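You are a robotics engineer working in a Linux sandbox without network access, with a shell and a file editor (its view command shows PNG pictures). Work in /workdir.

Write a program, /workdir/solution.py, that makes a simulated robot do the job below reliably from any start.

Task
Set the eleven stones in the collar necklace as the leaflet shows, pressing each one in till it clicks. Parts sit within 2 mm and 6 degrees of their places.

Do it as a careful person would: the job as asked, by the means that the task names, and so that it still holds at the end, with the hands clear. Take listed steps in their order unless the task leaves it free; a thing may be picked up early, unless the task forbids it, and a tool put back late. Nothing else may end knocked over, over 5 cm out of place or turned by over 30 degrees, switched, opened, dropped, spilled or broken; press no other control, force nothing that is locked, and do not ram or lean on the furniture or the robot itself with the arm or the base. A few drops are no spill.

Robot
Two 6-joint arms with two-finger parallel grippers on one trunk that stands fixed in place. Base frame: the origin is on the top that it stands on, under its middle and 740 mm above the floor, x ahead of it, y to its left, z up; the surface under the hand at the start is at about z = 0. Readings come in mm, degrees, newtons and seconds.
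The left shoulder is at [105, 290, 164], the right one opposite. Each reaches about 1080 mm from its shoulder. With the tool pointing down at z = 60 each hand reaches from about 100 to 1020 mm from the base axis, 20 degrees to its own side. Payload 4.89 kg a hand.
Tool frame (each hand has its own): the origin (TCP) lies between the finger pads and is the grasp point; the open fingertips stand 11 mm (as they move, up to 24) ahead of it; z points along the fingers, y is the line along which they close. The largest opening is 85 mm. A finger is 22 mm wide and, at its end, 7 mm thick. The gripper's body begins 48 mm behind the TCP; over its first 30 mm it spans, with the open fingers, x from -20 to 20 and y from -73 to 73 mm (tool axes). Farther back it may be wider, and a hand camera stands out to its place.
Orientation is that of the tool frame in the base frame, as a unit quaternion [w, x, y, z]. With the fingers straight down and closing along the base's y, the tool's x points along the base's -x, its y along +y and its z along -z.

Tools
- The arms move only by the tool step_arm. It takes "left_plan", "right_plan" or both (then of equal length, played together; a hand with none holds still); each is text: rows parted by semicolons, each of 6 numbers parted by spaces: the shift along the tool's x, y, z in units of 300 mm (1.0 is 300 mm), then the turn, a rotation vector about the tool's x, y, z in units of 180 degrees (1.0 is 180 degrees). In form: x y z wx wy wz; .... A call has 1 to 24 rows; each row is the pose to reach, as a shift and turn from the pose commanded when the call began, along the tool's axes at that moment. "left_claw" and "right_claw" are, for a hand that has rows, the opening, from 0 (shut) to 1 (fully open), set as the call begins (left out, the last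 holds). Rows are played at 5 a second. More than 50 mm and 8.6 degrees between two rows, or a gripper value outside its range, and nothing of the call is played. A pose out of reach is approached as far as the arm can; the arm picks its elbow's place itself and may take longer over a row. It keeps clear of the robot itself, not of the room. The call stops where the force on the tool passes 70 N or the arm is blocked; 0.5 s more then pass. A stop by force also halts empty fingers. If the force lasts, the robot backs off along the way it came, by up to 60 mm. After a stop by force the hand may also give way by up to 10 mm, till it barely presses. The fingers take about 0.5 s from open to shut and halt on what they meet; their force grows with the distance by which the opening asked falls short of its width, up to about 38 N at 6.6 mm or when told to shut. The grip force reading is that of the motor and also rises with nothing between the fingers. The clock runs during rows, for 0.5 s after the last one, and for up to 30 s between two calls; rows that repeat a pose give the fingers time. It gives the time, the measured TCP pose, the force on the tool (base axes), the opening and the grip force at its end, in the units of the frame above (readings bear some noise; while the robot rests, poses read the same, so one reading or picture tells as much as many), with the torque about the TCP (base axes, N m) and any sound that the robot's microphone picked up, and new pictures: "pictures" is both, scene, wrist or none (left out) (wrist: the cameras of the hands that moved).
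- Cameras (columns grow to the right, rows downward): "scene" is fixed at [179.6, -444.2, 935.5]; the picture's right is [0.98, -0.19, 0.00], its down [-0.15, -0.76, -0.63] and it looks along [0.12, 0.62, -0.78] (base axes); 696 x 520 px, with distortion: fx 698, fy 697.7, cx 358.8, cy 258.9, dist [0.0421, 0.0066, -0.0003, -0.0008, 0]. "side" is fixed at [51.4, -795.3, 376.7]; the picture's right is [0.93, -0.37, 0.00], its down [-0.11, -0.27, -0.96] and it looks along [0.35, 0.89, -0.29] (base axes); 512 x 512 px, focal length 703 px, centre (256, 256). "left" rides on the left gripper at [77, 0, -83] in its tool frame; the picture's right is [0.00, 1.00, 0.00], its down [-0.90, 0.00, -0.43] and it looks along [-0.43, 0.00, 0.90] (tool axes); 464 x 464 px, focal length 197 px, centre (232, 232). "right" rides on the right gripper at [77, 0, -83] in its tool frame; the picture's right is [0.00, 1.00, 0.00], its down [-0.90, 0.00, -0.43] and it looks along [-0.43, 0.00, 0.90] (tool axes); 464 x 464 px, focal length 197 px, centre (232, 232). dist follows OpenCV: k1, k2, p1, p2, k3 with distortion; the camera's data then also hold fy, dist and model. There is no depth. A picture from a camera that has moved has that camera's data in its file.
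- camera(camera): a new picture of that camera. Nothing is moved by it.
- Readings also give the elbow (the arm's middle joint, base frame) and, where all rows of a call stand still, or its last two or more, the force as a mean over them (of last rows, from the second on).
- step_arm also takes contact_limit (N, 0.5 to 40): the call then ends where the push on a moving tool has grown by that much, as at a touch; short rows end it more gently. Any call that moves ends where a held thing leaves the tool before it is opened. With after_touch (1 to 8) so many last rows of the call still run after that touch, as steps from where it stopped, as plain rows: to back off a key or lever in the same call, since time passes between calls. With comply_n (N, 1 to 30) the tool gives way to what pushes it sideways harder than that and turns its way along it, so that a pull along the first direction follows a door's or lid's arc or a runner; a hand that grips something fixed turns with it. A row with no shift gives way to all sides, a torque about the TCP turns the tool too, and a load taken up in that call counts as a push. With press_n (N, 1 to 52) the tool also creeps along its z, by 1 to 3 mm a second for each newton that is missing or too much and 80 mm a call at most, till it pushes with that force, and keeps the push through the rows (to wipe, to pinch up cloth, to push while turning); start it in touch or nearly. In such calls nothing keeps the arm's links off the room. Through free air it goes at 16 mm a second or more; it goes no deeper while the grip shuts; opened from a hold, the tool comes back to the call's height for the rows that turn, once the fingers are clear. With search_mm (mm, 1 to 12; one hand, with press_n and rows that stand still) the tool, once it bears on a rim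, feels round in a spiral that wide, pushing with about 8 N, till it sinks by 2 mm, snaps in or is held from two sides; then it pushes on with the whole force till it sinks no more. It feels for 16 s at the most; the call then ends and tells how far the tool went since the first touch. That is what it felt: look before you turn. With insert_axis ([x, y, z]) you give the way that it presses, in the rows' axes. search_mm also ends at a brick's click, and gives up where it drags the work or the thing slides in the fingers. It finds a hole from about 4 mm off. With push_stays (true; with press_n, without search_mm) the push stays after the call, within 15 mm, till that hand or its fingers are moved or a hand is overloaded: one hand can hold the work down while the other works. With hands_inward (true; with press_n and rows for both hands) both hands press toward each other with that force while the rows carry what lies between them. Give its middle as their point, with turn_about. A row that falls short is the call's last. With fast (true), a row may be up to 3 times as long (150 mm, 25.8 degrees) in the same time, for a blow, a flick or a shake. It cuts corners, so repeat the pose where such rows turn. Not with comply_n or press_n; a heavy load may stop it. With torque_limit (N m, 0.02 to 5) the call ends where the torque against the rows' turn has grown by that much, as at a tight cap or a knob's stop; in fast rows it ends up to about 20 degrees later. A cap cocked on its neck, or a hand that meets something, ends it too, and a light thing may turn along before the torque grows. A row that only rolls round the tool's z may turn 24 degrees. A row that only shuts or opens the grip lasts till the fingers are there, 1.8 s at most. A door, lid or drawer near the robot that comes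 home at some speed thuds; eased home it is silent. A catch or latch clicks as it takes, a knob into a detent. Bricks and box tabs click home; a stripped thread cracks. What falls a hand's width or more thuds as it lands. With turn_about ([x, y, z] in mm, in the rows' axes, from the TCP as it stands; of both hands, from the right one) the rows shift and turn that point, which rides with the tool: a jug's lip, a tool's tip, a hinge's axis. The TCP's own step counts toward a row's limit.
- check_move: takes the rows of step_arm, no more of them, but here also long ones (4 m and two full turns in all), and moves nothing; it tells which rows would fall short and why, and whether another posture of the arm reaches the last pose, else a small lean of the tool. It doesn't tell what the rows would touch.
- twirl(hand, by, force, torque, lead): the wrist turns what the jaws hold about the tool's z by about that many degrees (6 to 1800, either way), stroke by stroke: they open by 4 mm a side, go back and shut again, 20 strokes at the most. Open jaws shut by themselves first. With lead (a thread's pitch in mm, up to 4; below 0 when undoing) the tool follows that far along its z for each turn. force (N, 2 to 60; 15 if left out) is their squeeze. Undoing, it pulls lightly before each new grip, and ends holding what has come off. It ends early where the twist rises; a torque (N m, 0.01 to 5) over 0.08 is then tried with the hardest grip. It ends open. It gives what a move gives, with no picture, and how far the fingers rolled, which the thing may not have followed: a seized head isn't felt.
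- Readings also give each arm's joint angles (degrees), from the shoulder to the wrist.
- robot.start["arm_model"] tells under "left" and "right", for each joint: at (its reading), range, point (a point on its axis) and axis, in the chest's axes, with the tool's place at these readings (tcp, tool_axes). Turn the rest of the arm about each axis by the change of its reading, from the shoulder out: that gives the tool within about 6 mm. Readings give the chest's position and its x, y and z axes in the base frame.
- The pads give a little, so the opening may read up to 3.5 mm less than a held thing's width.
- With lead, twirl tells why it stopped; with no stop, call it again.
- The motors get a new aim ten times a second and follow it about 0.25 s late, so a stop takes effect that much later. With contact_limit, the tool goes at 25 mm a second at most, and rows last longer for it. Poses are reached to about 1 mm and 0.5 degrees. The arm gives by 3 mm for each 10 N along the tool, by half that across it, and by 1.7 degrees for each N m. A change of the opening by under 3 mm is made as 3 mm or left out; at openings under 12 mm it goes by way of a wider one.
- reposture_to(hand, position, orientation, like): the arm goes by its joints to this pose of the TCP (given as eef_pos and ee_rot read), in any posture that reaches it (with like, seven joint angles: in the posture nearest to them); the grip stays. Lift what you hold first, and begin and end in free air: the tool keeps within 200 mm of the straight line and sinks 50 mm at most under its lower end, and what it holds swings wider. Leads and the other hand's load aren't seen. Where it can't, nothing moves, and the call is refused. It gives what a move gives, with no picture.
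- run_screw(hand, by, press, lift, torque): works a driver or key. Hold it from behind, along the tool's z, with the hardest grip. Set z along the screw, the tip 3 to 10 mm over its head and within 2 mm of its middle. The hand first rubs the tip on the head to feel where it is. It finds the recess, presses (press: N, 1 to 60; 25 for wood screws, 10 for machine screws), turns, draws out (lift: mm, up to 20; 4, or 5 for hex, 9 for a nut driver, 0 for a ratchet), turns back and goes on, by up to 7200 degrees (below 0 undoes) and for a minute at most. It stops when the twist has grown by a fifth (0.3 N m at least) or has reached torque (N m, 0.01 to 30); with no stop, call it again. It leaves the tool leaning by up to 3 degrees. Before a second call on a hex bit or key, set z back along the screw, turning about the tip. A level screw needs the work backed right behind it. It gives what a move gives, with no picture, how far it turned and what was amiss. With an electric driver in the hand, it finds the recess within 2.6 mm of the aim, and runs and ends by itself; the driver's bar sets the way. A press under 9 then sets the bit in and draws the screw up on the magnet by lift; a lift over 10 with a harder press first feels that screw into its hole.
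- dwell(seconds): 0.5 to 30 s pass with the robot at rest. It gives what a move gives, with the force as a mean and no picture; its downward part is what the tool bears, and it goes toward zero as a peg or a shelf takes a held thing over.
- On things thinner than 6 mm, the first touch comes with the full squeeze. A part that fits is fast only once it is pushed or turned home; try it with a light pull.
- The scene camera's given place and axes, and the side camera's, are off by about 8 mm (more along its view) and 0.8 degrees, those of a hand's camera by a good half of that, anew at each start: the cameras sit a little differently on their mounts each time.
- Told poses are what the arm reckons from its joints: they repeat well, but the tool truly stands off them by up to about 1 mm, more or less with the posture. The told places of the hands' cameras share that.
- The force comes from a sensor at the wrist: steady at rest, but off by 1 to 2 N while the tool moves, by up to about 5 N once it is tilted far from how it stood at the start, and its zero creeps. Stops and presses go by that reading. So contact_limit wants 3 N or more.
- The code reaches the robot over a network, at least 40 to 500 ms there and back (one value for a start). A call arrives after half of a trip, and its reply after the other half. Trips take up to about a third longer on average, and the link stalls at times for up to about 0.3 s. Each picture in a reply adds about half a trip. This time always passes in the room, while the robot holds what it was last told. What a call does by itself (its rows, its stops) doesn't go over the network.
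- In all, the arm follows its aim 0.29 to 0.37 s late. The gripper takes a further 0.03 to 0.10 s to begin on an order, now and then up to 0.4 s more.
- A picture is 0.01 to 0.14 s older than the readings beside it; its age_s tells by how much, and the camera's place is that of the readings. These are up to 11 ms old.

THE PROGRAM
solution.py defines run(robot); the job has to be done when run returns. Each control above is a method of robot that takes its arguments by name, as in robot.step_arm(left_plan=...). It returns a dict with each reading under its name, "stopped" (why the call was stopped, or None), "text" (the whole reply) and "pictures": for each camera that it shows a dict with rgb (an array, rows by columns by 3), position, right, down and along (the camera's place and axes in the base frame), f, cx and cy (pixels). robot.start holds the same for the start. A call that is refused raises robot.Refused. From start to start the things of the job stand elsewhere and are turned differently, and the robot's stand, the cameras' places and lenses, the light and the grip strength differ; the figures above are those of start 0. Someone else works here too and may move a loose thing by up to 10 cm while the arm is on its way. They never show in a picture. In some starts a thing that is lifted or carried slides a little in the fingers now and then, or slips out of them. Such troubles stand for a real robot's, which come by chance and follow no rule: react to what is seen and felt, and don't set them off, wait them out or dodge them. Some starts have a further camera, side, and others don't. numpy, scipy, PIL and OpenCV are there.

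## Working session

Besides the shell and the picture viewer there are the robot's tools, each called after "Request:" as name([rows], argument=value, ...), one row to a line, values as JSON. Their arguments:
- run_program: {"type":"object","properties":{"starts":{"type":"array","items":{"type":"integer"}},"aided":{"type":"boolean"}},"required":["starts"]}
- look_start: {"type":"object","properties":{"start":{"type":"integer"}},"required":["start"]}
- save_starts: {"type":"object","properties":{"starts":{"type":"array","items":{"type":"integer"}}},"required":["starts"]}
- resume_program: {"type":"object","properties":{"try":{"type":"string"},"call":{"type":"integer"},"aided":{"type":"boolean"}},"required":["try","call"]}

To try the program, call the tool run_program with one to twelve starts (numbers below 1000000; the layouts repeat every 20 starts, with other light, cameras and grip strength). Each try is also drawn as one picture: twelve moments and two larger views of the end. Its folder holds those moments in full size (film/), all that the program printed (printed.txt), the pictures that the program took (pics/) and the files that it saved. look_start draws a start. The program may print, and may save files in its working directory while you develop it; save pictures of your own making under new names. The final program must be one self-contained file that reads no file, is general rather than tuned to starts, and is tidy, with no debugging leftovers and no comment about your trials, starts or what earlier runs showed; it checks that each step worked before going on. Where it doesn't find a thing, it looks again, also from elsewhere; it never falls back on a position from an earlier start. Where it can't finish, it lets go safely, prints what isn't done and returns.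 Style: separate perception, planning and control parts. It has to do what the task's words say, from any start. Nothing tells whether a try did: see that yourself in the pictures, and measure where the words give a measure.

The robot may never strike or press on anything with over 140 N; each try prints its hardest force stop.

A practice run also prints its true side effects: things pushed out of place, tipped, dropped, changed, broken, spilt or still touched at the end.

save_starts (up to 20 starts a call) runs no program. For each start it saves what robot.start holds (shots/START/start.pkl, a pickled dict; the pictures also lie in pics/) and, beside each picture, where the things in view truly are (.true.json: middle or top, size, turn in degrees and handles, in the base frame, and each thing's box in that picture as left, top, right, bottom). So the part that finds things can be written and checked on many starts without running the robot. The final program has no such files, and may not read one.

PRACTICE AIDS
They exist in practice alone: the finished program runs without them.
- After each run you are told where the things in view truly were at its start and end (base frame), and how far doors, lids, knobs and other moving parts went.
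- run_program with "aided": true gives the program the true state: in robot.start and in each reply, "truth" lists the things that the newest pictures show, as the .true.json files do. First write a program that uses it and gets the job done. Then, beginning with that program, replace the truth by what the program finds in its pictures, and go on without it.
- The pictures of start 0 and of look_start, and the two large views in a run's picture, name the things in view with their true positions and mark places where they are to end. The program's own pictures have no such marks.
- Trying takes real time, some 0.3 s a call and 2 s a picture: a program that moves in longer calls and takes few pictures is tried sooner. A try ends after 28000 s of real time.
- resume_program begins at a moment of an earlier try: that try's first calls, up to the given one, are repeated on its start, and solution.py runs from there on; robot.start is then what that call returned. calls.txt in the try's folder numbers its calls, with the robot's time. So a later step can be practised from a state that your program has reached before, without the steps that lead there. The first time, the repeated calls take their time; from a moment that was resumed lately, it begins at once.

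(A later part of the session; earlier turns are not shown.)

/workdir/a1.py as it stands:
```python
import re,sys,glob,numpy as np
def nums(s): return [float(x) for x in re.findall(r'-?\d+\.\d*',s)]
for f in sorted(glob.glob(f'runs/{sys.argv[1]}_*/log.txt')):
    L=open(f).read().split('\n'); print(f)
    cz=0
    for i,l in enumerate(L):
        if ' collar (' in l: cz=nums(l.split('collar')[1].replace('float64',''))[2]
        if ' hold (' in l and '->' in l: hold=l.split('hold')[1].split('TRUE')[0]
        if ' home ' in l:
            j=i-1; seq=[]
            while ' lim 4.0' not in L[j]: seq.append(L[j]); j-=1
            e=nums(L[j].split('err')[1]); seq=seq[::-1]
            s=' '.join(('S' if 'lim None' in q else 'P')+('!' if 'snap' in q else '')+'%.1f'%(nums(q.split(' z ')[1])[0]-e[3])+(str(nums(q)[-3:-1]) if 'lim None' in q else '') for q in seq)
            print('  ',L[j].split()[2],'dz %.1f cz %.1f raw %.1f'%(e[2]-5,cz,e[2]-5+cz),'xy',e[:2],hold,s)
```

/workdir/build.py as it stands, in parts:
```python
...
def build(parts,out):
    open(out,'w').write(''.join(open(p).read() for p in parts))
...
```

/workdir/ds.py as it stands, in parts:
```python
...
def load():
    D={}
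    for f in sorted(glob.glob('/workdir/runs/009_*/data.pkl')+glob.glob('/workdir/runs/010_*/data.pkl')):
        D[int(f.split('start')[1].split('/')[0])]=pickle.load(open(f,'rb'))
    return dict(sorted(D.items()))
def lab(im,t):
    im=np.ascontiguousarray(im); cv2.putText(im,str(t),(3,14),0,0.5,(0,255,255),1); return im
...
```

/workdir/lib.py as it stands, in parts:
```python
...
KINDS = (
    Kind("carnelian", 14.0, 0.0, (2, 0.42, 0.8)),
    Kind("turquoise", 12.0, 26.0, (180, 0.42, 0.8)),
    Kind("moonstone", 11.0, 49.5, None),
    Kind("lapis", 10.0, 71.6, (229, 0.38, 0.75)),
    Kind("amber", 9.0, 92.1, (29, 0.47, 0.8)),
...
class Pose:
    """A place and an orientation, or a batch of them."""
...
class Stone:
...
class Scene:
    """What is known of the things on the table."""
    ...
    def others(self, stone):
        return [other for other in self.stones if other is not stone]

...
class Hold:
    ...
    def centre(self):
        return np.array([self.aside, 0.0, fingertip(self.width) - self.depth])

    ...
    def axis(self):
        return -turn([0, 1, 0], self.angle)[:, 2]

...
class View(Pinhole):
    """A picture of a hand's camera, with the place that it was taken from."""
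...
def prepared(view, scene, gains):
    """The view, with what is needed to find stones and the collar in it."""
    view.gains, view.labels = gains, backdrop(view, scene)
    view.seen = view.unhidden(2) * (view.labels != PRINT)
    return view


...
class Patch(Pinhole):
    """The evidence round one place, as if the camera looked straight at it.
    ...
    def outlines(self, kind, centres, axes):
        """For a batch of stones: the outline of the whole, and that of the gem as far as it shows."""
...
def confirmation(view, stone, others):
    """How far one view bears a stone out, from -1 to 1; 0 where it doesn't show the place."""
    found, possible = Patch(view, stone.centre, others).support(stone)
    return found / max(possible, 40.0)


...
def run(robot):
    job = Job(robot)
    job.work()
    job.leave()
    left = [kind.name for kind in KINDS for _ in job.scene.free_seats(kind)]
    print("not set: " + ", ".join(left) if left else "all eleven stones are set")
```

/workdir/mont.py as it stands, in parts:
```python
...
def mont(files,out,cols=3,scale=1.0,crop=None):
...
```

Request:
run_program(starts=[2,3,5,6,7,8,10,11,12,13,14,15], aided=true)

```text
start 2: the program ran to its end; ended at 673 s after 237 calls; force stops 0; side effects: none; picture: runs/012_start2/film.png
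truly, at the start (base frame, mm): carnelian stone middle [213.0, -139.0, 9.0], turned 75.0 degrees; turquoise stone middle [272.0, -97.0, 21.0], turned -126.0 degrees; turquoise stone middle [256.0, -188.0, 21.0], turned -63.0 degrees; moonstone stone middle [238.0, 224.0, 8.0], turned -80.0 degrees; moonstone stone middle [214.0, -78.0, 8.0], turned -121.0 degrees; lapis stone middle [269.0, -371.0, 8.0], turned 126.0 degrees; lapis stone middle [415.0, 203.0, 8.0], turned 175.0 degrees; amber stone middle [193.0, 125.0, 8.0], turned 147.0 degrees; amber stone middle [211.0, -289.0, 8.0], turned -96.0 degrees; jade stone middle [251.0, -262.0, 20.0], turned 134.0 degrees; jade stone middle [454.0, -190.0, 20.0], turned 25.0 degrees; collar necklace leaflet middle [603.0, -100.0, 133.0], turned -94.0 degrees; care kit leaflet middle [464.0, -765.0, 133.0], turned -90.0 degrees; setting board middle [355.0, -65.0, 10.0], turned -90.0 degrees; collar necklace middle [357.0, -65.0, 16.0], turned -90.0 degrees; polish bottle middle [245.0, -710.0, 41.0], turned -90.0 degrees
truly, at the end (base frame, mm): carnelian stone middle [290.0, -64.0, 23.0], turned 153.0 degrees; turquoise stone middle [297.0, -98.0, 23.0], turned 154.0 degrees; turquoise stone middle [299.0, -30.0, 23.0], turned -124.0 degrees; moonstone stone middle [315.0, -124.0, 23.0], turned -101.0 degrees; moonstone stone middle [319.0, -5.0, 23.0], turned 16.0 degrees; lapis stone middle [341.0, -139.0, 22.0], turned -83.0 degrees; lapis stone middle [345.0, 9.0, 22.0], turned 105.0 degrees; amber stone middle [368.0, -144.0, 22.0], turned 81.0 degrees; amber stone middle [373.0, 12.0, 22.0], turned 44.0 degrees; jade stone middle [398.0, 6.0, 22.0], turned 119.0 degrees; jade stone middle [394.0, -140.0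, 22.0], turned 15.0 degrees; collar necklace leaflet middle [603.0, -100.0, 133.0], turned -94.0 degrees
183 the right arm was stopped: stopped in row 5 (right hand): the held thing left the tool; the commanded pose is now the measured one
673 all eleven stones are set
t 673 calls 237 views 85 turns 2 cpu 159

start 3: the simulator could not run this start; take another

start 5: the program ran to its end; ended at 664 s after 241 calls; force stops 0; side effects: none; picture: runs/012_start5/film.png
truly, at the start (base frame, mm): carnelian stone middle [271.0, 28.0, 21.0], turned -127.0 degrees; turquoise stone middle [216.0, -256.0, 9.0], turned -49.0 degrees; turquoise stone middle [258.0, -137.0, 21.0], turned -2.0 degrees; moonstone stone middle [356.0, 31.0, 20.0], turned -103.0 degrees; moonstone stone middle [214.0, 49.0, 8.0], turned -175.0 degrees; lapis stone middle [228.0, -322.0, 10.0], turned -79.0 degrees; lapis stone middle [463.0, 57.0, 20.0], turned -99.0 degrees; amber stone middle [139.0, -57.0, 9.0], turned 87.0 degrees; amber stone middle [401.0, 56.0, 20.0], turned -164.0 degrees; jade stone middle [436.0, -361.0, 8.0], turned -174.0 degrees; jade stone middle [237.0, 212.0, 8.0], turned -179.0 degrees; collar necklace leaflet middle [620.0, 1.0, 133.0], turned -87.0 degrees; setting board middle [355.0, -65.0, 10.0], turned -90.0 degrees; collar necklace middle [357.0, -65.0, 16.0], turned -90.0 degrees
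truly, at the end (base frame, mm): carnelian stone middle [290.0, -64.0, 23.0], turned -107.0 degrees; turquoise stone middle [298.0, -30.0, 23.0], turned 11.0 degrees; turquoise stone middle [298.0, -98.0, 23.0], turned -33.0 degrees; moonstone stone middle [318.0, -5.0, 23.0], turned -152.0 degrees; moonstone stone middle [317.0, -123.0, 23.0], turned 125.0 degrees; lapis stone middle [342.0, -138.0, 22.0], turned -115.0 degrees; lapis stone middle [344.0, 9.0, 22.0], turned -175.0 degrees; amber stone middle [372.0, 13.0, 22.0], turned 164.0 degrees; amber stone middle [370.0, -143.0, 22.0], turned 102.0 degrees; jade stone middle [397.0, 8.0, 22.0], turned -172.0 degrees; jade stone middle [395.0, -138.0, 22.0], turned 133.0 degrees
664 all eleven stones are set
t 664 calls 241 views 81 turns 3 cpu 178

start 6: the program ran to its end; ended at 620 s after 224 calls; force stops 0; side effects: none; picture: runs/012_start6/film.png
truly, at the start (base frame, mm): carnelian stone middle [197.0, 64.0, 9.0], turned -172.0 degrees; turquoise stone middle [200.0, -181.0, 9.0], turned 2.0 degrees; turquoise stone middle [435.0, 47.0, 21.0], turned -100.0 degrees; moonstone stone middle [475.0, 206.0, 8.0], turned 51.0 degrees; moonstone stone middle [189.0, -287.0, 8.0], turned 2.0 degrees; lapis stone middle [258.0, -97.0, 20.0], turned -33.0 degrees; lapis stone middle [216.0, -70.0, 8.0], turned 44.0 degrees; amber stone middle [419.0, 229.0, 8.0], turned -2.0 degrees; amber stone middle [453.0, -268.0, 20.0], turned -115.0 degrees; jade stone middle [423.0, -156.0, 20.0], turned -48.0 degrees; jade stone middle [270.0, 225.0, 8.0], turned 81.0 degrees; collar necklace leaflet middle [613.0, -145.0, 133.0], turned -91.0 degrees; setting board middle [355.0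, -65.0, 10.0], turned -90.0 degrees; collar necklace middle [357.0, -65.0, 16.0], turned -90.0 degrees; care kit leaflet middle [464.0, -765.0, 133.0], turned -90.0 degrees
truly, at the end (base frame, mm): carnelian stone middle [290.0, -66.0, 23.0], turned 176.0 degrees; turquoise stone middle [298.0, -31.0, 23.0], turned -18.0 degrees; turquoise stone middle [298.0, -100.0, 23.0], turned 130.0 degrees; moonstone stone middle [317.0, -6.0, 23.0], turned 1.0 degrees; moonstone stone middle [318.0, -125.0, 23.0], turned 112.0 degrees; lapis stone middle [343.0, 9.0, 22.0], turned -23.0 degrees; lapis stone middle [344.0, -139.0, 22.0], turned 24.0 degrees; amber stone middle [371.0, -143.0, 22.0], turned -28.0 degrees; amber stone middle [370.0, 13.0, 22.0], turned 5.0 degrees; jade stone middle [396.0, 8.0, 22.0], turned -38.0 degrees; jade stone middle [396.0, -138.0, 22.0], turned -9.0 degrees; collar necklace leaflet middle [613.0, -145.0, 133.0], turned -91.0 degrees
69 a carnelian isn't where it was
620 all eleven stones are set
t 620 calls 224 views 79 turns 1 cpu 166

start 7: the program ran to its end; ended at 569 s after 231 calls; force stops 0; side effects: none; picture: runs/012_start7/film.png
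truly, at the start (base frame, mm): carnelian stone middle [310.0, 39.0, 21.0], turned -140.0 degrees; turquoise stone middle [479.0, -326.0, 11.0], turned 88.0 degrees; turquoise stone middle [270.0, -78.0, 22.0], turned 115.0 degrees; moonstone stone middle [368.0, -174.0, 20.0], turned -155.0 degrees; moonstone stone middle [506.0, -92.0, 8.0], turned -171.0 degrees; lapis stone middle [383.0, 49.0, 20.0], turned -100.0 degrees; lapis stone middle [466.0, 28.0, 20.0], turned 129.0 degrees; amber stone middle [352.0, 236.0, 8.0], turned 164.0 degrees; amber stone middle [245.0, 66.0, 20.0], turned 145.0 degrees; jade stone middle [406.0, -173.0, 20.0], turned -114.0 degrees; jade stone middle [268.0, -128.0, 20.0], turned -166.0 degrees; collar necklace leaflet middle [619.0, -24.0, 133.0], turned -92.0 degrees; setting board middle [355.0, -65.0, 10.0], turned -90.0 degrees; collar necklace middle [357.0, -65.0, 16.0], turned -90.0 degrees
truly, at the end (base frame, mm): carnelian stone middle [290.0, -65.0, 23.0], turned -130.0 degrees; turquoise stone middle [298.0, -31.0, 23.0], turned -148.0 degrees; turquoise stone middle [298.0, -99.0, 23.0], turned 42.0 degrees; moonstone stone middle [318.0, -6.0, 23.0], turned -166.0 degrees; moonstone stone middle [317.0, -124.0, 23.0], turned -67.0 degrees; lapis stone middle [343.0, 9.0, 22.0], turned -149.0 degrees; lapis stone middle [343.0, -139.0, 22.0], turned -1.0 degrees; amber stone middle [371.0, -143.0, 22.0], turned 94.0 degrees; amber stone middle [371.0, 13.0, 22.0], turned 156.0 degrees; jade stone middle [396.0, 8.0, 22.0], turned -104.0 degrees; jade stone middle [396.0, -138.0, 22.0], turned -106.0 degrees
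569 all eleven stones are set
t 569 calls 231 views 75 turns 3 cpu 178

start 8: the program ran to its end; ended at 609 s after 214 calls; force stops 0; side effects: none; picture: runs/012_start8/film.png
truly, at the start (base frame, mm): carnelian stone middle [277.0, 83.0, 21.0], turned -116.0 degrees; turquoise stone middle [414.0, -261.0, 9.0], turned -175.0 degrees; turquoise stone middle [205.0, 27.0, 9.0], turned 166.0 degrees; moonstone stone middle [292.0, 147.0, 20.0], turned -165.0 degrees; moonstone stone middle [442.0, 159.0, 20.0], turned 179.0 degrees; lapis stone middle [185.0, -76.0, 8.0], turned 109.0 degrees; lapis stone middle [227.0, 171.0, 10.0], turned -35.0 degrees; amber stone middle [360.0, 331.0, 8.0], turned 139.0 degrees; amber stone middle [258.0, -250.0, 8.0], turned -59.0 degrees; jade stone middle [332.0, 162.0, 20.0], turned -133.0 degrees; jade stone middle [271.0, 326.0, 8.0], turned 35.0 degrees; collar necklace leaflet middle [620.0, 83.0, 133.0], turned -88.0 degrees; setting board middle [355.0, 35.0, 10.0], turned -90.0 degrees; collar necklace middle [357.0, 35.0, 16.0], turned -90.0 degrees
truly, at the end (base frame, mm): carnelian stone middle [290.0, 36.0, 23.0], turned -155.0 degrees; turquoise stone middle [298.0, 70.0, 23.0], turned -76.0 degrees; turquoise stone middle [298.0, 2.0, 23.0], turned 176.0 degrees; moonstone stone middle [317.0, -23.0, 23.0], turned -135.0 degrees; moonstone stone middle [317.0, 95.0, 23.0], turned 120.0 degrees; lapis stone middle [343.0, -38.0, 22.0], turned 159.0 degrees; lapis stone middle [343.0, 110.0, 22.0], turned -9.0 degrees; amber stone middle [370.0, -42.0, 22.0], turned -21.0 degrees; amber stone middle [371.0, 114.0, 22.0], turned 81.0 degrees; jade stone middle [396.0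, 108.0, 22.0], turned -126.0 degrees; jade stone middle [395.0, -37.0, 22.0], turned -115.0 degrees; collar necklace leaflet middle [620.0, 83.0, 133.0], turned -88.0 degrees
609 all eleven stones are set
t 609 calls 214 views 68 turns 1 cpu 172

start 10: the program ran to its end; ended at 654 s after 234 calls; force stops 0; side effects: none; picture: runs/012_start10/film.png
truly, at the start (base frame, mm): carnelian stone middle [255.0, 95.0, 21.0], turned 122.0 degrees; turquoise stone middle [258.0, -257.0, 9.0], turned -87.0 degrees; turquoise stone middle [203.0, 127.0, 9.0], turned 32.0 degrees; moonstone stone middle [275.0, -15.0, 20.0], turned 38.0 degrees; moonstone stone middle [373.0, -77.0, 20.0], turned -6.0 degrees; lapis stone middle [209.0, -149.0, 8.0], turned 109.0 degrees; lapis stone middle [205.0, 225.0, 8.0], turned -62.0 degrees; amber stone middle [350.0, 338.0, 8.0], turned -105.0 degrees; amber stone middle [385.0, -233.0, 8.0], turned -60.0 degrees; jade stone middle [247.0, 38.0, 20.0], turned 160.0 degrees; jade stone middle [218.0, -44.0, 8.0], turned -20.0 degrees; collar necklace leaflet middle [608.0, 69.0, 133.0], turned -90.0 degrees; setting board middle [355.0, 35.0, 10.0], turned -90.0 degrees; collar necklace middle [357.0, 35.0, 16.0], turned -90.0 degrees
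truly, at the end (base frame, mm): carnelian stone middle [290.0, 33.0, 23.0], turned 163.0 degrees; turquoise stone middle [299.0, -1.0, 23.0], turned -35.0 degrees; turquoise stone middle [297.0, 68.0, 23.0], turned 13.0 degrees; moonstone stone middle [316.0, 93.0, 23.0], turned 49.0 degrees; moonstone stone middle [319.0, -25.0, 23.0], turned 55.0 degrees; lapis stone middle [342.0, 109.0, 22.0], turned 90.0 degrees; lapis stone middle [345.0, -39.0, 22.0], turned -126.0 degrees; amber stone middle [372.0, -43.0, 22.0], turned 86.0 degrees; amber stone middle [369.0, 113.0, 22.0], turned 31.0 degrees; jade stone middle [394.0, 109.0, 22.0], turned -129.0 degrees; jade stone middle [398.0, -37.0, 22.0], turned 11.0 degrees; collar necklace leaflet middle [608.0, 69.0, 133.0], turned -90.0 degrees
654 all eleven stones are set
t 654 calls 234 views 73 turns 3 cpu 160

start 11: the program ran to its end; ended at 610 s after 221 calls; force stops 0; side effects: none; picture: runs/012_start11/film.png
truly, at the start (base frame, mm): carnelian stone middle [340.0, 220.0, 9.0], turned 102.0 degrees; turquoise stone middle [250.0, -333.0, 9.0], turned 176.0 degrees; turquoise stone middle [205.0, -38.0, 9.0], turned 117.0 degrees; moonstone stone middle [224.0, -136.0, 8.0], turned -65.0 degrees; moonstone stone middle [271.0, -15.0, 20.0], turned 57.0 degrees; lapis stone middle [261.0, -58.0, 20.0], turned 15.0 degrees; lapis stone middle [434.0, 45.0, 20.0], turned -90.0 degrees; amber stone middle [223.0, 44.0, 8.0], turned 134.0 degrees; amber stone middle [443.0, -308.0, 20.0], turned 24.0 degrees; jade stone middle [349.0, -374.0, 8.0], turned -134.0 degrees; jade stone middle [186.0, 88.0, 8.0], turned 112.0 degrees; collar necklace leaflet middle [614.0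, -39.0, 133.0], turned -88.0 degrees; setting board middle [355.0, -65.0, 10.0], turned -90.0 degrees; collar necklace middle [357.0, -65.0, 16.0], turned -90.0 degrees
truly, at the end (base frame, mm): carnelian stone middle [290.0, -66.0, 23.0], turned -7.0 degrees; turquoise stone middle [297.0, -32.0, 23.0], turned -63.0 degrees; turquoise stone middle [299.0, -100.0, 23.0], turned 108.0 degrees; moonstone stone middle [316.0, -6.0, 23.0], turned -25.0 degrees; moonstone stone middle [318.0, -125.0, 23.0], turned 38.0 degrees; lapis stone middle [345.0, -139.0, 22.0], turned 25.0 degrees; lapis stone middle [342.0, 9.0, 22.0], turned -99.0 degrees; amber stone middle [369.0, 13.0, 22.0], turned 134.0 degrees; amber stone middle [372.0, -142.0, 22.0], turned 15.0 degrees; jade stone middle [395.0, 9.0, 22.0], turned -4.0 degrees; jade stone middle [397.0, -137.0, 22.0], turned 92.0 degrees; collar necklace leaflet middle [614.0, -39.0, 133.0], turned -88.0 degrees
609 all eleven stones are set
t 609 calls 221 views 66 turns 2 cpu 160

start 12: the program ran to its end; ended at 738 s after 241 calls; force stops 0; side effects: none; picture: runs/012_start12/film.png
truly, at the start (base frame, mm): carnelian stone middle [208.0, -159.0, 9.0], turned 1.0 degrees; turquoise stone middle [228.0, -221.0, 12.0], turned 57.0 degrees; turquoise stone middle [260.0, 220.0, 9.0], turned -112.0 degrees; moonstone stone middle [457.0, 77.0, 20.0], turned -48.0 degrees; moonstone stone middle [322.0, -367.0, 8.0], turned -179.0 degrees; lapis stone middle [385.0, -371.0, 8.0], turned -115.0 degrees; lapis stone middle [291.0, 63.0, 20.0], turned 88.0 degrees; amber stone middle [451.0, 187.0, 20.0], turned -146.0 degrees; amber stone middle [262.0, -5.0, 20.0], turned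 86.0 degrees; jade stone middle [379.0, -311.0, 20.0], turned -34.0 degrees; jade stone middle [370.0, 200.0, 8.0], turned 157.0 degrees; collar necklace leaflet middle [603.0, -50.0, 133.0], turned -92.0 degrees; setting board middle [355.0, -65.0, 10.0], turned -90.0 degrees; collar necklace middle [357.0, -65.0, 16.0], turned -90.0 degrees
truly, at the end (base frame, mm): carnelian stone middle [289.0, -63.0, 23.0], turned 1.0 degrees; turquoise stone middle [296.0, -97.0, 23.0], turned 26.0 degrees; turquoise stone middle [297.0, -29.0, 23.0], turned -165.0 degrees; moonstone stone middle [317.0, -4.0, 23.0], turned -138.0 degrees; moonstone stone middle [315.0, -123.0, 23.0], turned 171.0 degrees; lapis stone middle [340.0, -138.0, 22.0], turned -105.0 degrees; lapis stone middle [344.0, 10.0, 22.0], turned 18.0 degrees; amber stone middle [371.0, 13.0, 22.0], turned 134.0 degrees; amber stone middle [367.0, -143.0, 22.0], turned 8.0 degrees; jade stone middle [396.0, 7.0, 22.0], turned 13.0 degrees; jade stone middle [393.0, -138.0, 22.0], turned 85.0 degrees; collar necklace leaflet middle [603.0, -50.0, 133.0], turned -92.0 degrees
608 there is no way to take a jade
738 all eleven stones are set
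t 738 calls 241 views 91 turns 3 cpu 172

start 13: the program ran to its end; ended at 679 s after 258 calls; force stops 0; side effects: none; picture: runs/012_start13/film.png
truly, at the start (base frame, mm): carnelian stone middle [237.0, -26.0, 21.0], turned 141.0 degrees; turquoise stone middle [387.0, -247.0, 9.0], turned -178.0 degrees; turquoise stone middle [259.0, -74.0, 21.0], turned 107.0 degrees; moonstone stone middle [202.0, 143.0, 8.0], turned -100.0 degrees; moonstone stone middle [238.0, -261.0, 8.0], turned 169.0 degrees; lapis stone middle [333.0, -278.0, 8.0], turned -166.0 degrees; lapis stone middle [307.0, 140.0, 20.0], turned -126.0 degrees; amber stone middle [185.0, 218.0, 8.0], turned 107.0 degrees; amber stone middle [228.0, -139.0, 9.0], turned -95.0 degrees; jade stone middle [328.0, -77.0, 20.0], turned 43.0 degrees; jade stone middle [223.0, 257.0, 8.0], turned -10.0 degrees; collar necklace leaflet middle [607.0, 49.0, 133.0], turned -86.0 degrees; setting board middle [355.0, 35.0, 10.0], turned -90.0 degrees; collar necklace middle [357.0, 35.0, 16.0], turned -90.0 degrees
truly, at the end (base frame, mm): carnelian stone middle [290.0, 35.0, 23.0], turned -179.0 degrees; turquoise stone middle [298.0, 1.0, 23.0], turned 160.0 degrees; turquoise stone middle [298.0, 69.0, 23.0], turned 117.0 degrees; moonstone stone middle [317.0, 94.0, 23.0], turned -34.0 degrees; moonstone stone middle [318.0, -24.0, 23.0], turned 139.0 degrees; lapis stone middle [344.0, -39.0, 22.0], turned -46.0 degrees; lapis stone middle [343.0, 109.0, 22.0], turned -155.0 degrees; amber stone middle [371.0, -43.0, 22.0], turned 7.0 degrees; amber stone middle [370.0, 113.0, 22.0], turned -104.0 degrees; jade stone middle [397.0, -37.0, 22.0], turned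 63.0 degrees; jade stone middle [395.0, 108.0, 22.0], turned -30.0 degrees; collar necklace leaflet middle [607.0, 49.0, 133.0], turned -86.0 degrees
134 a turquoise isn't where it was
678 all eleven stones are set
t 678 calls 258 views 92 turns 3 cpu 189

start 14: the program ran to its end; ended at 1710 s after 452 calls; force stops 0; side effects: none; picture: runs/012_start14/film.png
truly, at the start (base frame, mm): carnelian stone middle [228.0, 78.0, 13.0], turned 58.0 degrees; turquoise stone middle [438.0, -327.0, 12.0], turned -104.0 degrees; turquoise stone middle [208.0, -164.0, 9.0], turned -150.0 degrees; moonstone stone middle [387.0, -171.0, 20.0], turned 12.0 degrees; moonstone stone middle [520.0, -282.0, 11.0], turned 87.0 degrees; lapis stone middle [469.0, -227.0, 20.0], turned 162.0 degrees; lapis stone middle [282.0, 212.0, 8.0], turned -162.0 degrees; amber stone middle [255.0, -14.0, 20.0], turned -177.0 degrees; amber stone middle [444.0, 43.0, 20.0], turned 86.0 degrees; jade stone middle [308.0, -194.0, 20.0], turned -37.0 degrees; jade stone middle [440.0, 232.0, 8.0], turned 79.0 degrees; collar necklace leaflet middle [613.0, -21.0, 133.0], turned -91.0 degrees; setting board middle [355.0, -65.0, 10.0], turned -90.0 degrees; collar necklace middle [357.0, -65.0, 16.0], turned -90.0 degrees
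truly, at the end (base frame, mm): carnelian stone middle [290.0, -64.0, 23.0], turned -51.0 degrees; turquoise stone middle [298.0, -30.0, 23.0], turned 58.0 degrees; turquoise stone middle [297.0, -98.0, 23.0], turned -130.0 degrees; moonstone stone middle [317.0, -124.0, 23.0], turned 73.0 degrees; moonstone stone middle [520.0, -282.0, 11.0], turned 87.0 degrees; lapis stone middle [469.0, -227.0, 20.0], turned 162.0 degrees; lapis stone middle [282.0, 212.0, 8.0], turned -162.0 degrees; amber stone middle [368.0, -65.0, 20.0], turned 82.0 degrees; amber stone middle [444.0, 43.0, 20.0], turned 86.0 degrees; jade stone middle [308.0, -194.0, 20.0], turned -37.0 degrees; jade stone middle [440.0, 232.0, 8.0], turned 79.0 degrees
241 a moonstone isn't where it was
325 a moonstone isn't where it was
418 a moonstone isn't where it was
502 a moonstone isn't where it was
671 there is no way to take a moonstone
782 a moonstone is missing
909 a moonstone isn't where it was
998 a moonstone isn't where it was
1089 a moonstone isn't where it was
1174 a moonstone isn't where it was
1260 a moonstone isn't where it was
1350 a moonstone isn't where it was
1439 a moonstone isn't where it was
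1532 a moonstone isn't where it was
1620 a moonstone isn't where it was
1705 a moonstone isn't where it was
1710 not set: moonstone, lapis, lapis, amber, amber, jade, jade
t 1710 calls 452 views 314 turns 18 cpu 330

start 15: the simulator could not run this start; take another
```

```bash
cd /workdir; ls runs | grep 012 | tr '\n' ' '; echo; echo ---14; grep -E 'survey|moon|ambe|##|turn|setting' runs/012_start14/log.txt | cut -c1-150 | awk '$1+0>215 || /^ {8}/' | sed -n '5,45p'; echo ---2; awk '$1+0>160 && $1+0<275' runs/012_start2/log.txt | cut -c1-200; echo ---12; awk '$1+0>500 && $1+0<720' runs/012_start12/log.txt | grep -v ' lim ' | cut -c1-150
```

```text
012_start10 012_start11 012_start12 012_start13 012_start14 012_start15 012_start2 012_start3 012_start5 012_start6 012_start7 012_start8 
---14
 219.4 ## set a moonstone
 228.1 refit True moon [ 520.9 -281.8   11.6] t91 s0.49 [32, 33, 34] TRUE moon [-0.9 -0.2 -0.6] t90
 228.1 setting right 0.0s None
 228.1 turn right 4.3s hold (-66.0 0.0 3.0) gap 10 tilts 25 30 end 36 cost 3.5 seat None
 240.7 refit False moon [ 520.9 -281.8   11.6] t91 s0.49 [32, 33, 34, 35] TRUE moon [-0.9 -0.2 -0.6] t90
 240.7 ## a moonstone isn't where it was
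 294.9 survey 6s 50 [368.2 -64.2  -0.3] 
          ambe [444.3  43.2  21. ] t0 s0.91 
          moon [ 521.6 -281.9   11.6] t92 s0.34
 313.0 refit True moon [ 521.2 -282.2   11.8] t91 s0.47 [50, 51, 52] TRUE moon [-1.2  0.2 -0.8] t90
 313.0 setting right 0.0s None
 313.0 turn right 3.9s hold (-66.0 0.0 3.0) gap 10 tilts 25 30 end 36 cost 3.5 seat None
 325.3 refit False moon [ 521.2 -282.2   11.8] t91 s0.47 [50, 51, 52, 53] TRUE moon [-1.2  0.2 -0.8] t90
 325.3 ## a moonstone isn't where it was
 382.0 survey 10s 68 [368.  -64.2  -0.2] 
          ambe [443.9  43.5  20.6] t0 s0.88 
          ambe [255.1 -14.3  21.9] t160 s0.88 
          moon [ 521.6 -281.9   11.8] t92 s0.33
 405.1 refit True moon [ 521.1 -282.1   11.5] t91 s0.48 [68, 69, 70] TRUE moon [-1.1  0.1 -0.5] t90
 405.1 setting right 0.0s None
 405.1 turn right 4.2s hold (-66.0 0.0 3.0) gap 10 tilts 25 30 end 36 cost 3.5 seat None
 417.6 refit False moon [ 521.1 -282.1   11.5] t91 s0.48 [68, 69, 70, 71] TRUE moon [-1.1  0.1 -0.5] t90
 417.6 ## a moonstone isn't where it was
 471.3 survey 7s 86 [368.  -64.3  -0.3] 
          ambe [444.3  43.3  20.9] t0 s0.89 
          ambe [254.9 -14.4  20.9] t169 s0.84 
          moon [ 521.8 -281.9   11.6] t94 s0.37
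 489.2 refit True moon [ 521.2 -282.1   11.6] t91 s0.57 [86, 87, 88] TRUE moon [-1.2  0.1 -0.6] t90
 489.2 setting right 0.0s None
 489.2 turn right 4.6s hold (-66.0 0.0 3.0) gap 10 tilts 25 30 end 36 cost 3.5 seat None
 502.4 refit False moon [ 521.2 -282.1   11.6] t91 s0.57 [86, 87, 88, 89] TRUE moon [-1.2  0.1 -0.6] t90
 502.4 ## a moonstone isn't where it was
 617.5 survey 143s 104 [368.1 -64.3  -0.2] 
          ambe [444.2  43.4  21. ] t0 s0.92 
          ambe [254.6 -14.   20.2] t172 s0.87 
          moon [523.   77.4  24.5] t55 s0.79 
          moon [ 522.  -281.8   11.6] t95 s0.44
 639.1 refit True carn [530.1  82.1  26.8] t98 s0.47 [104, 105, 106] TRUE ambe [-86.1 -39.1  -6.8] t0
 639.1 turn left 6.2s None
 671.0 refit True carn [528.6  77.2  28.2] t93 s0.56 [107, 108, 109] TRUE ambe [-84.6 -34.2  -8.2] t0
 671.0 turn right 5.6s None
---2
 166.1 refit True moon [171.7  -1.7   9.2] t178 s0.84 [29, 30, 31] TRUE moon [-0.7 -0.3 -1.2] t180
 166.1 setting right 0.0s None
 166.1 turn right 2.9s hold (126.0 -4.5 3.0) gap 10 tilts 52 28 end 98 cost 12.7 seat None
 174.2 refit True moon [172.   -1.8   9.1] t178 s0.83 [29, 30, 31, 32] TRUE moon [-1.  -0.2 -1.1] t180
 177.3    #70 r lim 4.0  err [0.  0.2 0.5] z 27.4 F [-1.1, 1.6, 0.9] w 32.4   
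 178.8    #71 r lim 4.0  err [ 0.3  0.3 -0.5] z 25.2 F [-1.1, 1.7, 1.0] w 32.4   
 180.2    #72 r lim None  err [-0.1 -0.5  0. ] z 25.2 F [-1.2, 1.7, 1.1] w 21.8   
 183.4    #74 r lim None  err [-130.4   54.7   38.5] z 110.0 F [-1.3, 1.2, 0.5] w 0.0  the held thing left the tool; the commanded  
 183.4 ## the right arm was stopped: stopped in row 5 (right hand): the held thing left the tool; the commanded pose is now the measured one
 235.8 collar (array([-0.2, -0.4, -0.3]), np.float64(-0.1))
 235.8 survey 7s 47 [368.3 -64.2  -0.3] 
 246.6 refit True moon [213.8  -7.9   8.6] t0 s0.83 [47, 48] TRUE moon [-0.8 -0.1 -0.6] t0
 246.6 setting right 0.1s hold (0.0 0.0 1.6) gap 10 tilts 0 0 end 0 cost 0.4 seat 49.5
 249.6 refit True moon [214.   -7.9   8.8] t0 s0.83 [47, 48, 49] TRUE moon [-1.  -0.1 -0.8] t0
 252.4    #96 r lim 4.0  err [ 0.5  0.3 -0.2] z 33.2 F [0.0, 0.1, 0.4] w 32.4   
 253.8    #97 r lim 4.0  err [-0.8 -0.4  0.4] z 31.8 F [-0.1, 0.2, 0.6] w 32.4   
 255.1    #98 r lim None  err [0.1 0.  0.1] z 31.9 F [-0.2, 0.3, 0.7] w 21.8   
 259.1 hold (0.0 0.0 1.6) -> (-0.4 0.0 1.6) -0.04 50 TRUE moon [-0.7  0.1 -0.4] t0
 259.1 collar (array([ 0.7, -0.1,  0. ]), np.float64(-0.2))
 263.0    #102 r lim 4.0  err [-0.   0.1  0.1] z 52.0 F [-0.1, 0.4, 0.3] w 21.8   
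 266.2    #104 r lim 4.0  err [-0.2  0.2  7.3] z 47.2 F [-0.3, 0.6, 1.1] w 21.8  the force on the tool changed by as much as  
 268.6    #105 r lim 17.0  err [-0.1 -0.1  9.8] z 45.7 F [-1.0, 0.0, -1.5] w 21.8 snap the force on the tool changed by as much as  
 268.6 home True [-0.3  0.1  0.8] tool axes [ 0.2  0.3 -0.8]
 271.5 ## set a moonstone
---12
 537.8 home True [-0.5 -0.3  0.2] tool axes [ 0.6 -0.1 -0.2]
 554.4 ## set a jade
 568.5 refit True carn [ 373.5 -290.5   19. ] t166 s0.53 [63, 64, 65] TRUE jade [  5.5 -20.5   1. ] t34
 568.5 turn right 7.1s None
 593.4 refit False carn [ 373.5 -290.5   19. ] t166 s0.53 [66, 67, 68] TRUE jade [  5.5 -20.5   1. ] t34
 607.6 refit True jade [ 379.  -311.8   19.8] t33 s0.69 [69, 70, 71] TRUE jade [0.  0.8 0.2] t34
 607.6 setting left 1.0s None
 607.6 turn left 8.9s None
 607.6 ## there is no way to take a jade
 679.9 collar (array([-0.2,  0. , -0.4]), np.float64(0.1))
 679.9 survey 6s 86 [367.2 -64.5  -0.4] 
 697.8 refit True jade [ 378.8 -311.1   20. ] t34 s0.71 [86, 87, 88] TRUE jade [0.2 0.1 0. ] t34
 697.8 setting right 0.5s hold (5.0 0.0 1.0) gap 10 tilts 29 5 end 0 cost 3.4 seat 111.1
 701.9 refit True jade [ 378.8 -311.2   19.9] t35 s0.67 [86, 87, 88, 89] TRUE jade [0.2 0.2 0.1] t34
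 713.9 hold (5.0 0.0 1.0) -> (6.0 -0.0 1.0) 0.24 90 TRUE jade [ 0.1 -0.  -0.9] t2
 713.9 collar (array([-0.6, -0.2, -0.1]), np.float64(-0.3))
```

```bash
cd /workdir && ls runs/012_start3 runs/012_start15; tail -3 runs/012_start3/calls.txt runs/012_start3/log.txt runs/012_start15/calls.txt runs/012_start15/log.txt 2>&1 | cut -c1-200; cat > rec.py <<'E'
import subprocess; subprocess.run('python3 build.py lib.py src/00_head.py src/10_views.py src/12_stones.py src/14_collar.py src/20_planning.py src/22_grasps.py src/30_arm.py src/32_job.py',shell=True,cwd='/workdir')
import lib; from lib import *
import pickle,glob,time
from mont import mont
from ds import lab
np.set_printoptions(precision=1,suppress=True,linewidth=200)
K={k.name:k for k in KINDS}
def scene_of(s):
    return Scene(Pose(*s['board']),Pose(*s['collar']),Pose(*s['leaflet']),[Stone(K[n],c,a,seat=b) for n,c,a,b in s['stones']])
class Run:
    def __init__(s,name):
        s.name=name; d=pickle.load(open(f'/workdir/runs/{name}/data.pkl','rb')); s.rec=d['rec']; s.raw=d['views']
        s.gains={h:v['gains'] for v,h,t in s.raw if v['gains'] is not None}
    def view(s,n,scene=None):
        d,h,t=s.raw[n]; v=View.__new__(View); v.f=d['f']; v.centre=d['centre']; v.tool=Pose(*d['tool']); v.camera=Pose(*d['camera']); v.rgb=d['rgb'].astype(np.float32); v.opening=d['opening']; v.n=n; v.truth=t; v.hand=h
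        return prepared(v,scene,s.gains[h]) if scene else v
    def refit(s,last):
        r=[r for r in s.rec if r[0]=='refit' and r[2][-1]==last][0]; sc=scene_of(r[4]); return sc,sc.stones[r[3]],[s.view(n,sc) for n in r[2]]
    def survey(s,i):
        r=[r for r in s.rec if r[0]=='survey'][i]; sc=scene_of(r[2]); used=set()
        for q in s.rec:
            if q[0]=='refit': used|=set(q[2])
            if q[0]=='hold': used.add(q[1])
        ns=[]
        for n in range(r[1]-1,1,-1):
            if n in used or len(ns)>=14: break
            ns.append(n)
        return sc,[s.view(n,sc) for n in ns[::-1]]
def tile(w,st,others=(),z=2):
    p=Patch(w,st.centre,list(others)); im=p.rgb[24:104,24:104,::-1].astype(np.uint8); im=cv2.resize(im,None,fx=z,fy=z)
    ev=np.stack([(p.evidence[n]*p.seen)[24:104,24:104] for n in(st.kind.name,'gold','gold')],-1); ev=cv2.resize((ev*127+127).astype(np.uint8),None,fx=z,fy=z)
    for o,c in zip(p.outlines(st.kind,st.centre[None],st.axis[None]),((0,0,255),(0,255,0))):
        cv2.polylines(ev,[np.round(((o[0]-24+.5)*z-.5)*8).astype(np.int32)],True,c,1,cv2.LINE_AA,3)
    return [im,lab(ev,'%.2f'%confirmation(w,st,list(others)))]
E
python3 - <<'E'
from rec import *
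ims=[]; big=[]
for name,last in (('012_start14',35),('012_start14',106),('012_start12',65)):
    R=Run(name); sc,st,V=R.refit(last)
    t=[x for w in V for x in tile(w,st,sc.others(st))]; ims+=t+[t[0]*0]*(8-len(t)); big.append(V[-1].rgb[:380,:,::-1].astype(np.uint8))
mont(ims,'tmp/m0.png',8); mont(big,'tmp/m1.png',3,0.92); mont([cv2.imread('tmp/m0.png'),cv2.imread('tmp/m1.png')],'tmp/m.png',1)
E
```

```text
runs/012_start15:
log.txt
pics
printed.txt
solution.py

runs/012_start3:
log.txt
pics
printed.txt
solution.py
tail: option used in invalid context -- 3
```

View /workdir/tmp/m.png

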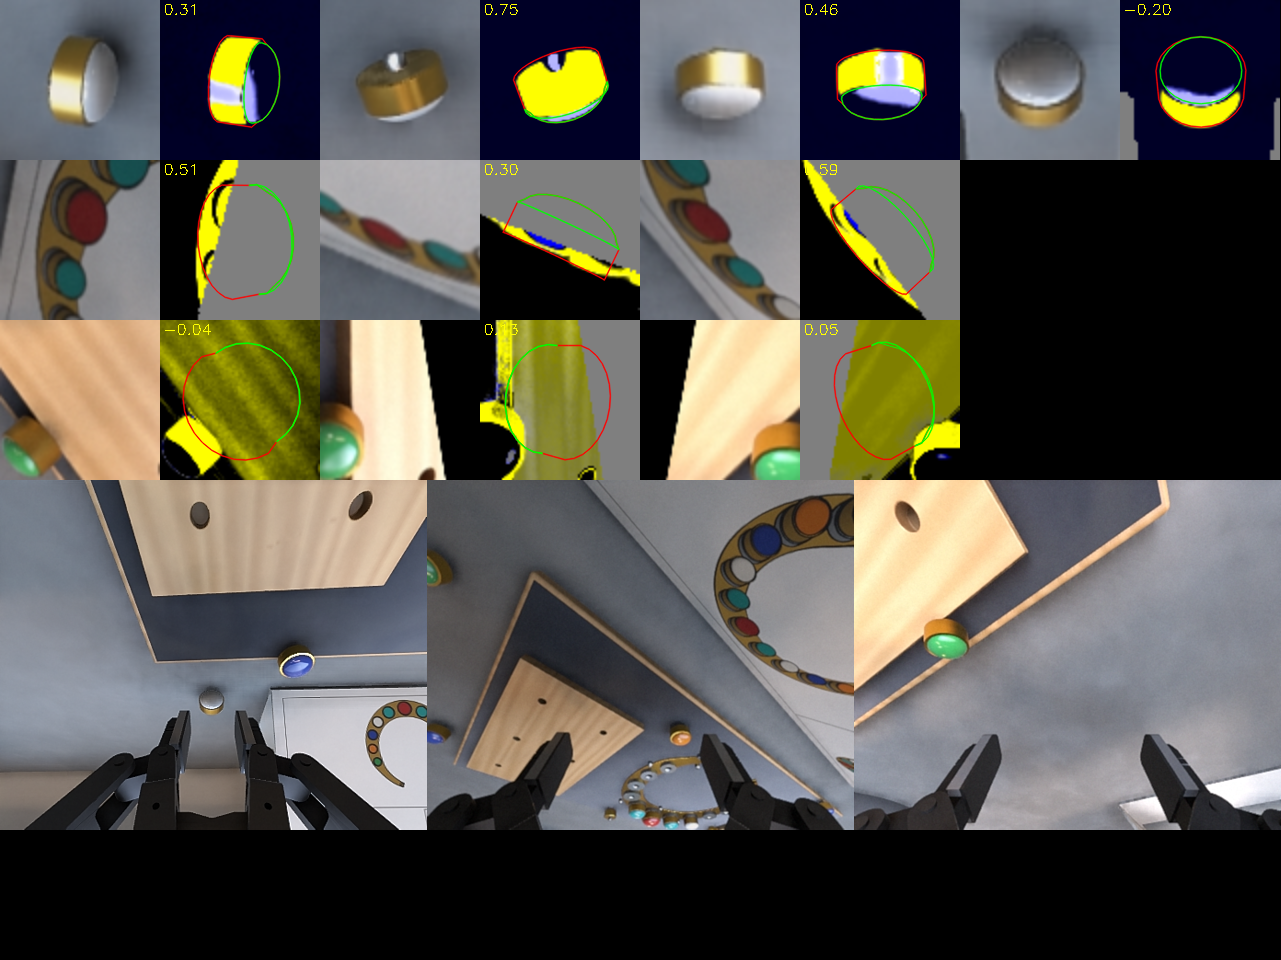

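```bash
cd /workdir && for s in 3 15; do ls -la --time-style=full-iso runs/012_start$s | cut -c25-; tail -n 4 runs/012_start$s/log.txt | cut -c1-200; cat runs/012_start$s/printed.txt | tail -n 3; done; ls -la --time-style=full-iso runs/012_*/log.txt | cut -c25-; free -m; python3 a1.py 012 | awk '{print $3}' | sort -n | tr '\n' ' '; python3 a1.py 012 | grep -E 'S|P[-0-9.]+ P' | head -50
```

```text
t  4096 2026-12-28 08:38:52.890174018 +0000 .
t  4096 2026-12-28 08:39:13.474175002 +0000 ..
t 12288 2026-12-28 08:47:32.666198867 +0000 .link
t 12685 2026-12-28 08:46:51.750196911 +0000 log.txt
t  4096 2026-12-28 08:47:32.661466700 +0000 pics
t    38 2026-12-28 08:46:51.750196911 +0000 printed.txt
t 87088 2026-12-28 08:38:51.885851335 +0000 solution.py
 404.1    #189 r lim 4.0  err [-0.1  0.3 10.3] z 50.2 F [-0.7, 0.1, 0.2] w 15.7  the force on the tool changed by as much as  
 409.1    #190 r lim None 17.0 err [0.3 2.  3.3] z 53.5 F [-0.9, -0.4, 0.9] w 0.0 snap it sank and bears again, or is held from two [0.3, 2.1, 4.3]
 409.1 home True [0.2 2.3 8.6] tool axes [ 0.6  2.2 -8.6]
 409.1 ## a jade slipped out of the fingers
409 a jade slipped out of the fingers

t  4096 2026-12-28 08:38:30.906172967 +0000 .
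t  4096 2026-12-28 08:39:13.474175002 +0000 ..
t 12288 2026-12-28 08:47:35.942199023 +0000 .link
t 12593 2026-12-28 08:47:32.593103458 +0000 log.txt
t  4096 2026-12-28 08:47:35.882199020 +0000 pics
t    43 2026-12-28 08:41:51.854182574 +0000 printed.txt
t 87088 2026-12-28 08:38:30.166736151 +0000 solution.py
 464.5    #200 l lim 4.0  err [-0.6 -0.2  0. ] z 44.0 F [0.9, 1.2, 0.1] w 18.0   
 467.1    #201 l lim 4.0  err [-0.2 -0.   4.5] z 39.5 F [1.2, 0.4, 0.4] w 18.0  the force on the tool changed by as much as  
 478.4 refit True ambe [370.2  35.1  19.2] t29 s0.86 [75, 76, 77] TRUE ambe [-0.2 -0.1  0.8] t30
 478.4 setting left 0.5s hold (0.0 -2.5 1.6) gap 10 tilts 29 0 end 0 cost 2.7 seat -92.1
168 a moonstone slipped out of the fingers
 15345 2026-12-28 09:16:03.934280676 +0000 runs/012_start10/log.txt
 14278 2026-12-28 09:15:05.326277874 +0000 runs/012_start11/log.txt
 14998 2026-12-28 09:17:03.282283513 +0000 runs/012_start12/log.txt
 16528 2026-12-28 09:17:46.198285565 +0000 runs/012_start13/log.txt
 19084 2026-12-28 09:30:28.626322014 +0000 runs/012_start14/log.txt
 12593 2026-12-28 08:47:32.593103458 +0000 runs/012_start15/log.txt
 15126 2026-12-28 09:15:59.138280447 +0000 runs/012_start2/log.txt
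 12685 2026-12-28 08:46:51.750196911 +0000 runs/012_start3/log.txt
 15684 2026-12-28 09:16:59.718283343 +0000 runs/012_start5/log.txt
 14773 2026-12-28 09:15:18.098278485 +0000 runs/012_start6/log.txt
 15427 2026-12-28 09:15:48.466279937 +0000 runs/012_start7/log.txt
 13782 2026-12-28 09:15:52.034280107 +0000 runs/012_start8/log.txt
               total        used        free      shared  buff/cache   available
Mem:            3984         328        3273          13         608        3656
Swap:              0           0           0
            0.6 0.6 0.7 0.8 0.9 1.0 1.0 1.0 1.1 1.1 1.1 1.2 1.2 1.2 1.2 1.2 1.2 1.2 1.2 1.2 1.3 1.3 1.3 1.3 1.3 1.3 1.3 1.3 1.3 1.4 1.4 1.4 1.4 1.4 1.5 1.5 1.5 1.5 1.5 1.5 1.5 1.5 1.5 1.5 1.5 1.5 1.5 1.6 1.6 1.6 1.6 1.6 1.6 1.6 1.6 1.6 1.7 1.7 1.7 1.7 1.7 1.7 1.7 1.7 1.7 1.8 1.8 1.8 1.8 1.8 1.8 1.8 1.9 1.9 1.9 1.9 1.9 1.9 1.9 1.9 1.9 2.0 2.0 2.0 2.0 2.0 2.0 2.0 2.1 2.1 2.1 2.1 2.2 2.2 2.2 2.3 2.3 2.3 2.3 2.3 2.4 2.4 2.4 2.4 2.5 2.5 2.5 2.6 2.6 2.6 2.7 2.8 2.8 2.9 3.2 3.4 3.6 4.1 4.3 4.6 5.3    l dz 1.8 cz -0.1 raw 1.7 xy [0.1, 0.0]  (0.0 0.0 1.6) -> (0.0 -0.5 1.6) 0.67 17  P-0.1 P!-5.1
   r dz 1.6 cz -0.3 raw 1.3 xy [-0.2, 0.3]  (0.0 0.0 1.6) -> (-1.3 0.0 1.6) 0.18 33  P0.0 P!-4.6
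   r dz 1.0 cz -0.7 raw 0.3 xy [-0.7, -0.2]  (0.0 0.0 1.6) -> (0.1 -0.1 1.6) 0.10 65  P0.0 P!-1.9
   r dz 1.6 cz -0.4 raw 1.2 xy [-0.1, 0.3]  (0.0 0.0 1.6) -> (-2.7 -0.0 1.6) 0.62 17  P0.0 P!-1.2
   l dz 3.6 cz -0.4 raw 3.2 xy [0.0, 0.1]  (0.0 0.0 1.6) -> (-0.0 -0.0 -0.1) 0.43 21  S-0.2[-2.2, 2.2] P!-1.4
   l dz 2.9 cz -0.7 raw 2.2 xy [-0.6, -0.1]  (0.0 2.5 1.6) -> (-0.0 2.5 1.6) 0.20 62  P-0.1 P!-2.7
   r dz 2.2 cz -0.1 raw 2.1 xy [0.3, -0.4]  (5.0 0.0 1.0) -> (6.0 -0.0 1.0) 0.24 90  P-0.7 P!-6.0
   r dz 2.0 cz -0.1 raw 1.9 xy [0.1, -0.6]  (0.0 0.0 1.6) -> (-1.6 -0.1 1.6) 0.63 17  P0.0 P!-1.3
   r dz 1.2 cz -0.1 raw 1.1 xy [0.3, 0.3]  (0.0 0.0 1.6) -> (-0.1 -0.0 0.8) 0.39 21  P-0.1 P!-2.3
   l dz 0.6 cz 0.0 raw 0.6 xy [-0.7, -0.1]  (10.0 0.0 1.6) -> (10.3 -2.0 1.6) 0.33 73  P-0.2 P!-3.3
   l dz 1.3 cz -0.3 raw 1.0 xy [0.4, 0.1]  (-10.0 0.0 1.0) -> (-8.9 -0.1 1.0) 0.69 18  P-0.1 P!-1.5
   r dz 2.5 cz -0.2 raw 2.3 xy [-0.4, 0.1]  (0.0 0.0 1.6) -> (0.2 -0.1 1.6) 0.41 22  P-0.1 P!-2.7
   r dz 2.5 cz -0.4 raw 2.1 xy [0.3, 0.0]  (0.0 0.0 1.6) -> (-3.4 0.1 1.0) 0.70 17  P-0.1 P!-5.1
   r dz 1.9 cz -0.4 raw 1.5 xy [0.5, -0.0]  (0.0 0.0 1.6) -> (-0.5 0.8 0.6) 0.64 21  P-0.1 P!-3.8
   r dz 4.3 cz 0.1 raw 4.4 xy [-0.3, 0.4]  (10.0 0.0 1.6) -> (12.8 0.0 1.6) 0.57 62  S-0.5[-1.2, -2.4] P!-2.2
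   l dz 2.0 cz -0.0 raw 2.0 xy [0.3, -0.6]  (0.0 0.0 1.6) -> (-1.1 0.0 1.5) 0.59 22  P-0.2 P!-4.9
   l dz 2.1 cz 0.1 raw 2.2 xy [0.8, -0.1]  (0.0 0.0 1.6) -> (-0.2 0.0 1.4) 0.43 47  P-0.7 P!-5.2
   r dz 5.3 cz -0.3 raw 5.0 xy [-0.1, 0.3]  (0.0 0.0 1.6) -> (-0.0 0.8 0.8) 0.34 60  S!3.3[0.3, 2.1]
   l dz 2.6 cz -0.3 raw 2.3 xy [0.2, 0.0]  (0.0 0.0 1.6) -> (-1.7 0.0 0.2) 0.63 18  P-0.5 P!-1.6
   l dz 0.8 cz -0.1 raw 0.7 xy [0.0, 0.2]  (0.0 0.0 1.6) -> (-2.8 0.3 1.6) 0.54 34  P0.0 P!-3.6
   r dz 4.6 cz 0.1 raw 4.7 xy [0.6, 0.1]  (0.0 0.0 1.6) -> (-0.3 -0.1 1.6) 0.62 66  S!-3.8[-0.7, -0.2]
   r dz 1.4 cz -0.4 raw 1.0 xy [0.6, 0.1]  (0.0 0.0 1.6) -> (-0.0 -0.1 1.6) 0.52 34  P0.0 P!-1.1
   l dz 1.8 cz -0.7 raw 1.1 xy [-0.0, -0.0]  (0.0 0.0 1.6) -> (-2.9 0.1 1.2) 0.56 42  P0.0 P!-1.0
   l dz 2.4 cz -0.9 raw 1.5 xy [-0.6, 0.1]  (0.0 0.0 1.6) -> (1.5 -0.1 1.6) -0.03 78  P-1.0 P!-2.4
   l dz 1.2 cz -0.3 raw 0.9 xy [0.1, -0.5]  (0.0 0.0 1.6) -> (-1.0 -0.0 1.6) 0.53 22  P-0.1 P!-1.0
   l dz 1.9 cz -0.1 raw 1.8 xy [-0.4, 0.1]  (0.0 0.0 1.6) -> (-4.9 -0.2 1.6) 0.50 66  P-0.1 P!-2.7
   l dz 4.1 cz -0.7 raw 3.4 xy [0.1, -0.2]  (0.0 -2.5 1.6) -> (-7.8 -2.5 1.6) 0.62 18  S!-3.9[-0.4, 0.2]
   r dz 1.3 cz -0.5 raw 0.8 xy [-0.1, 0.2]  (0.0 0.0 1.6) -> (-3.1 -0.3 1.6) 0.46 26  P0.0 P!-1.2
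```

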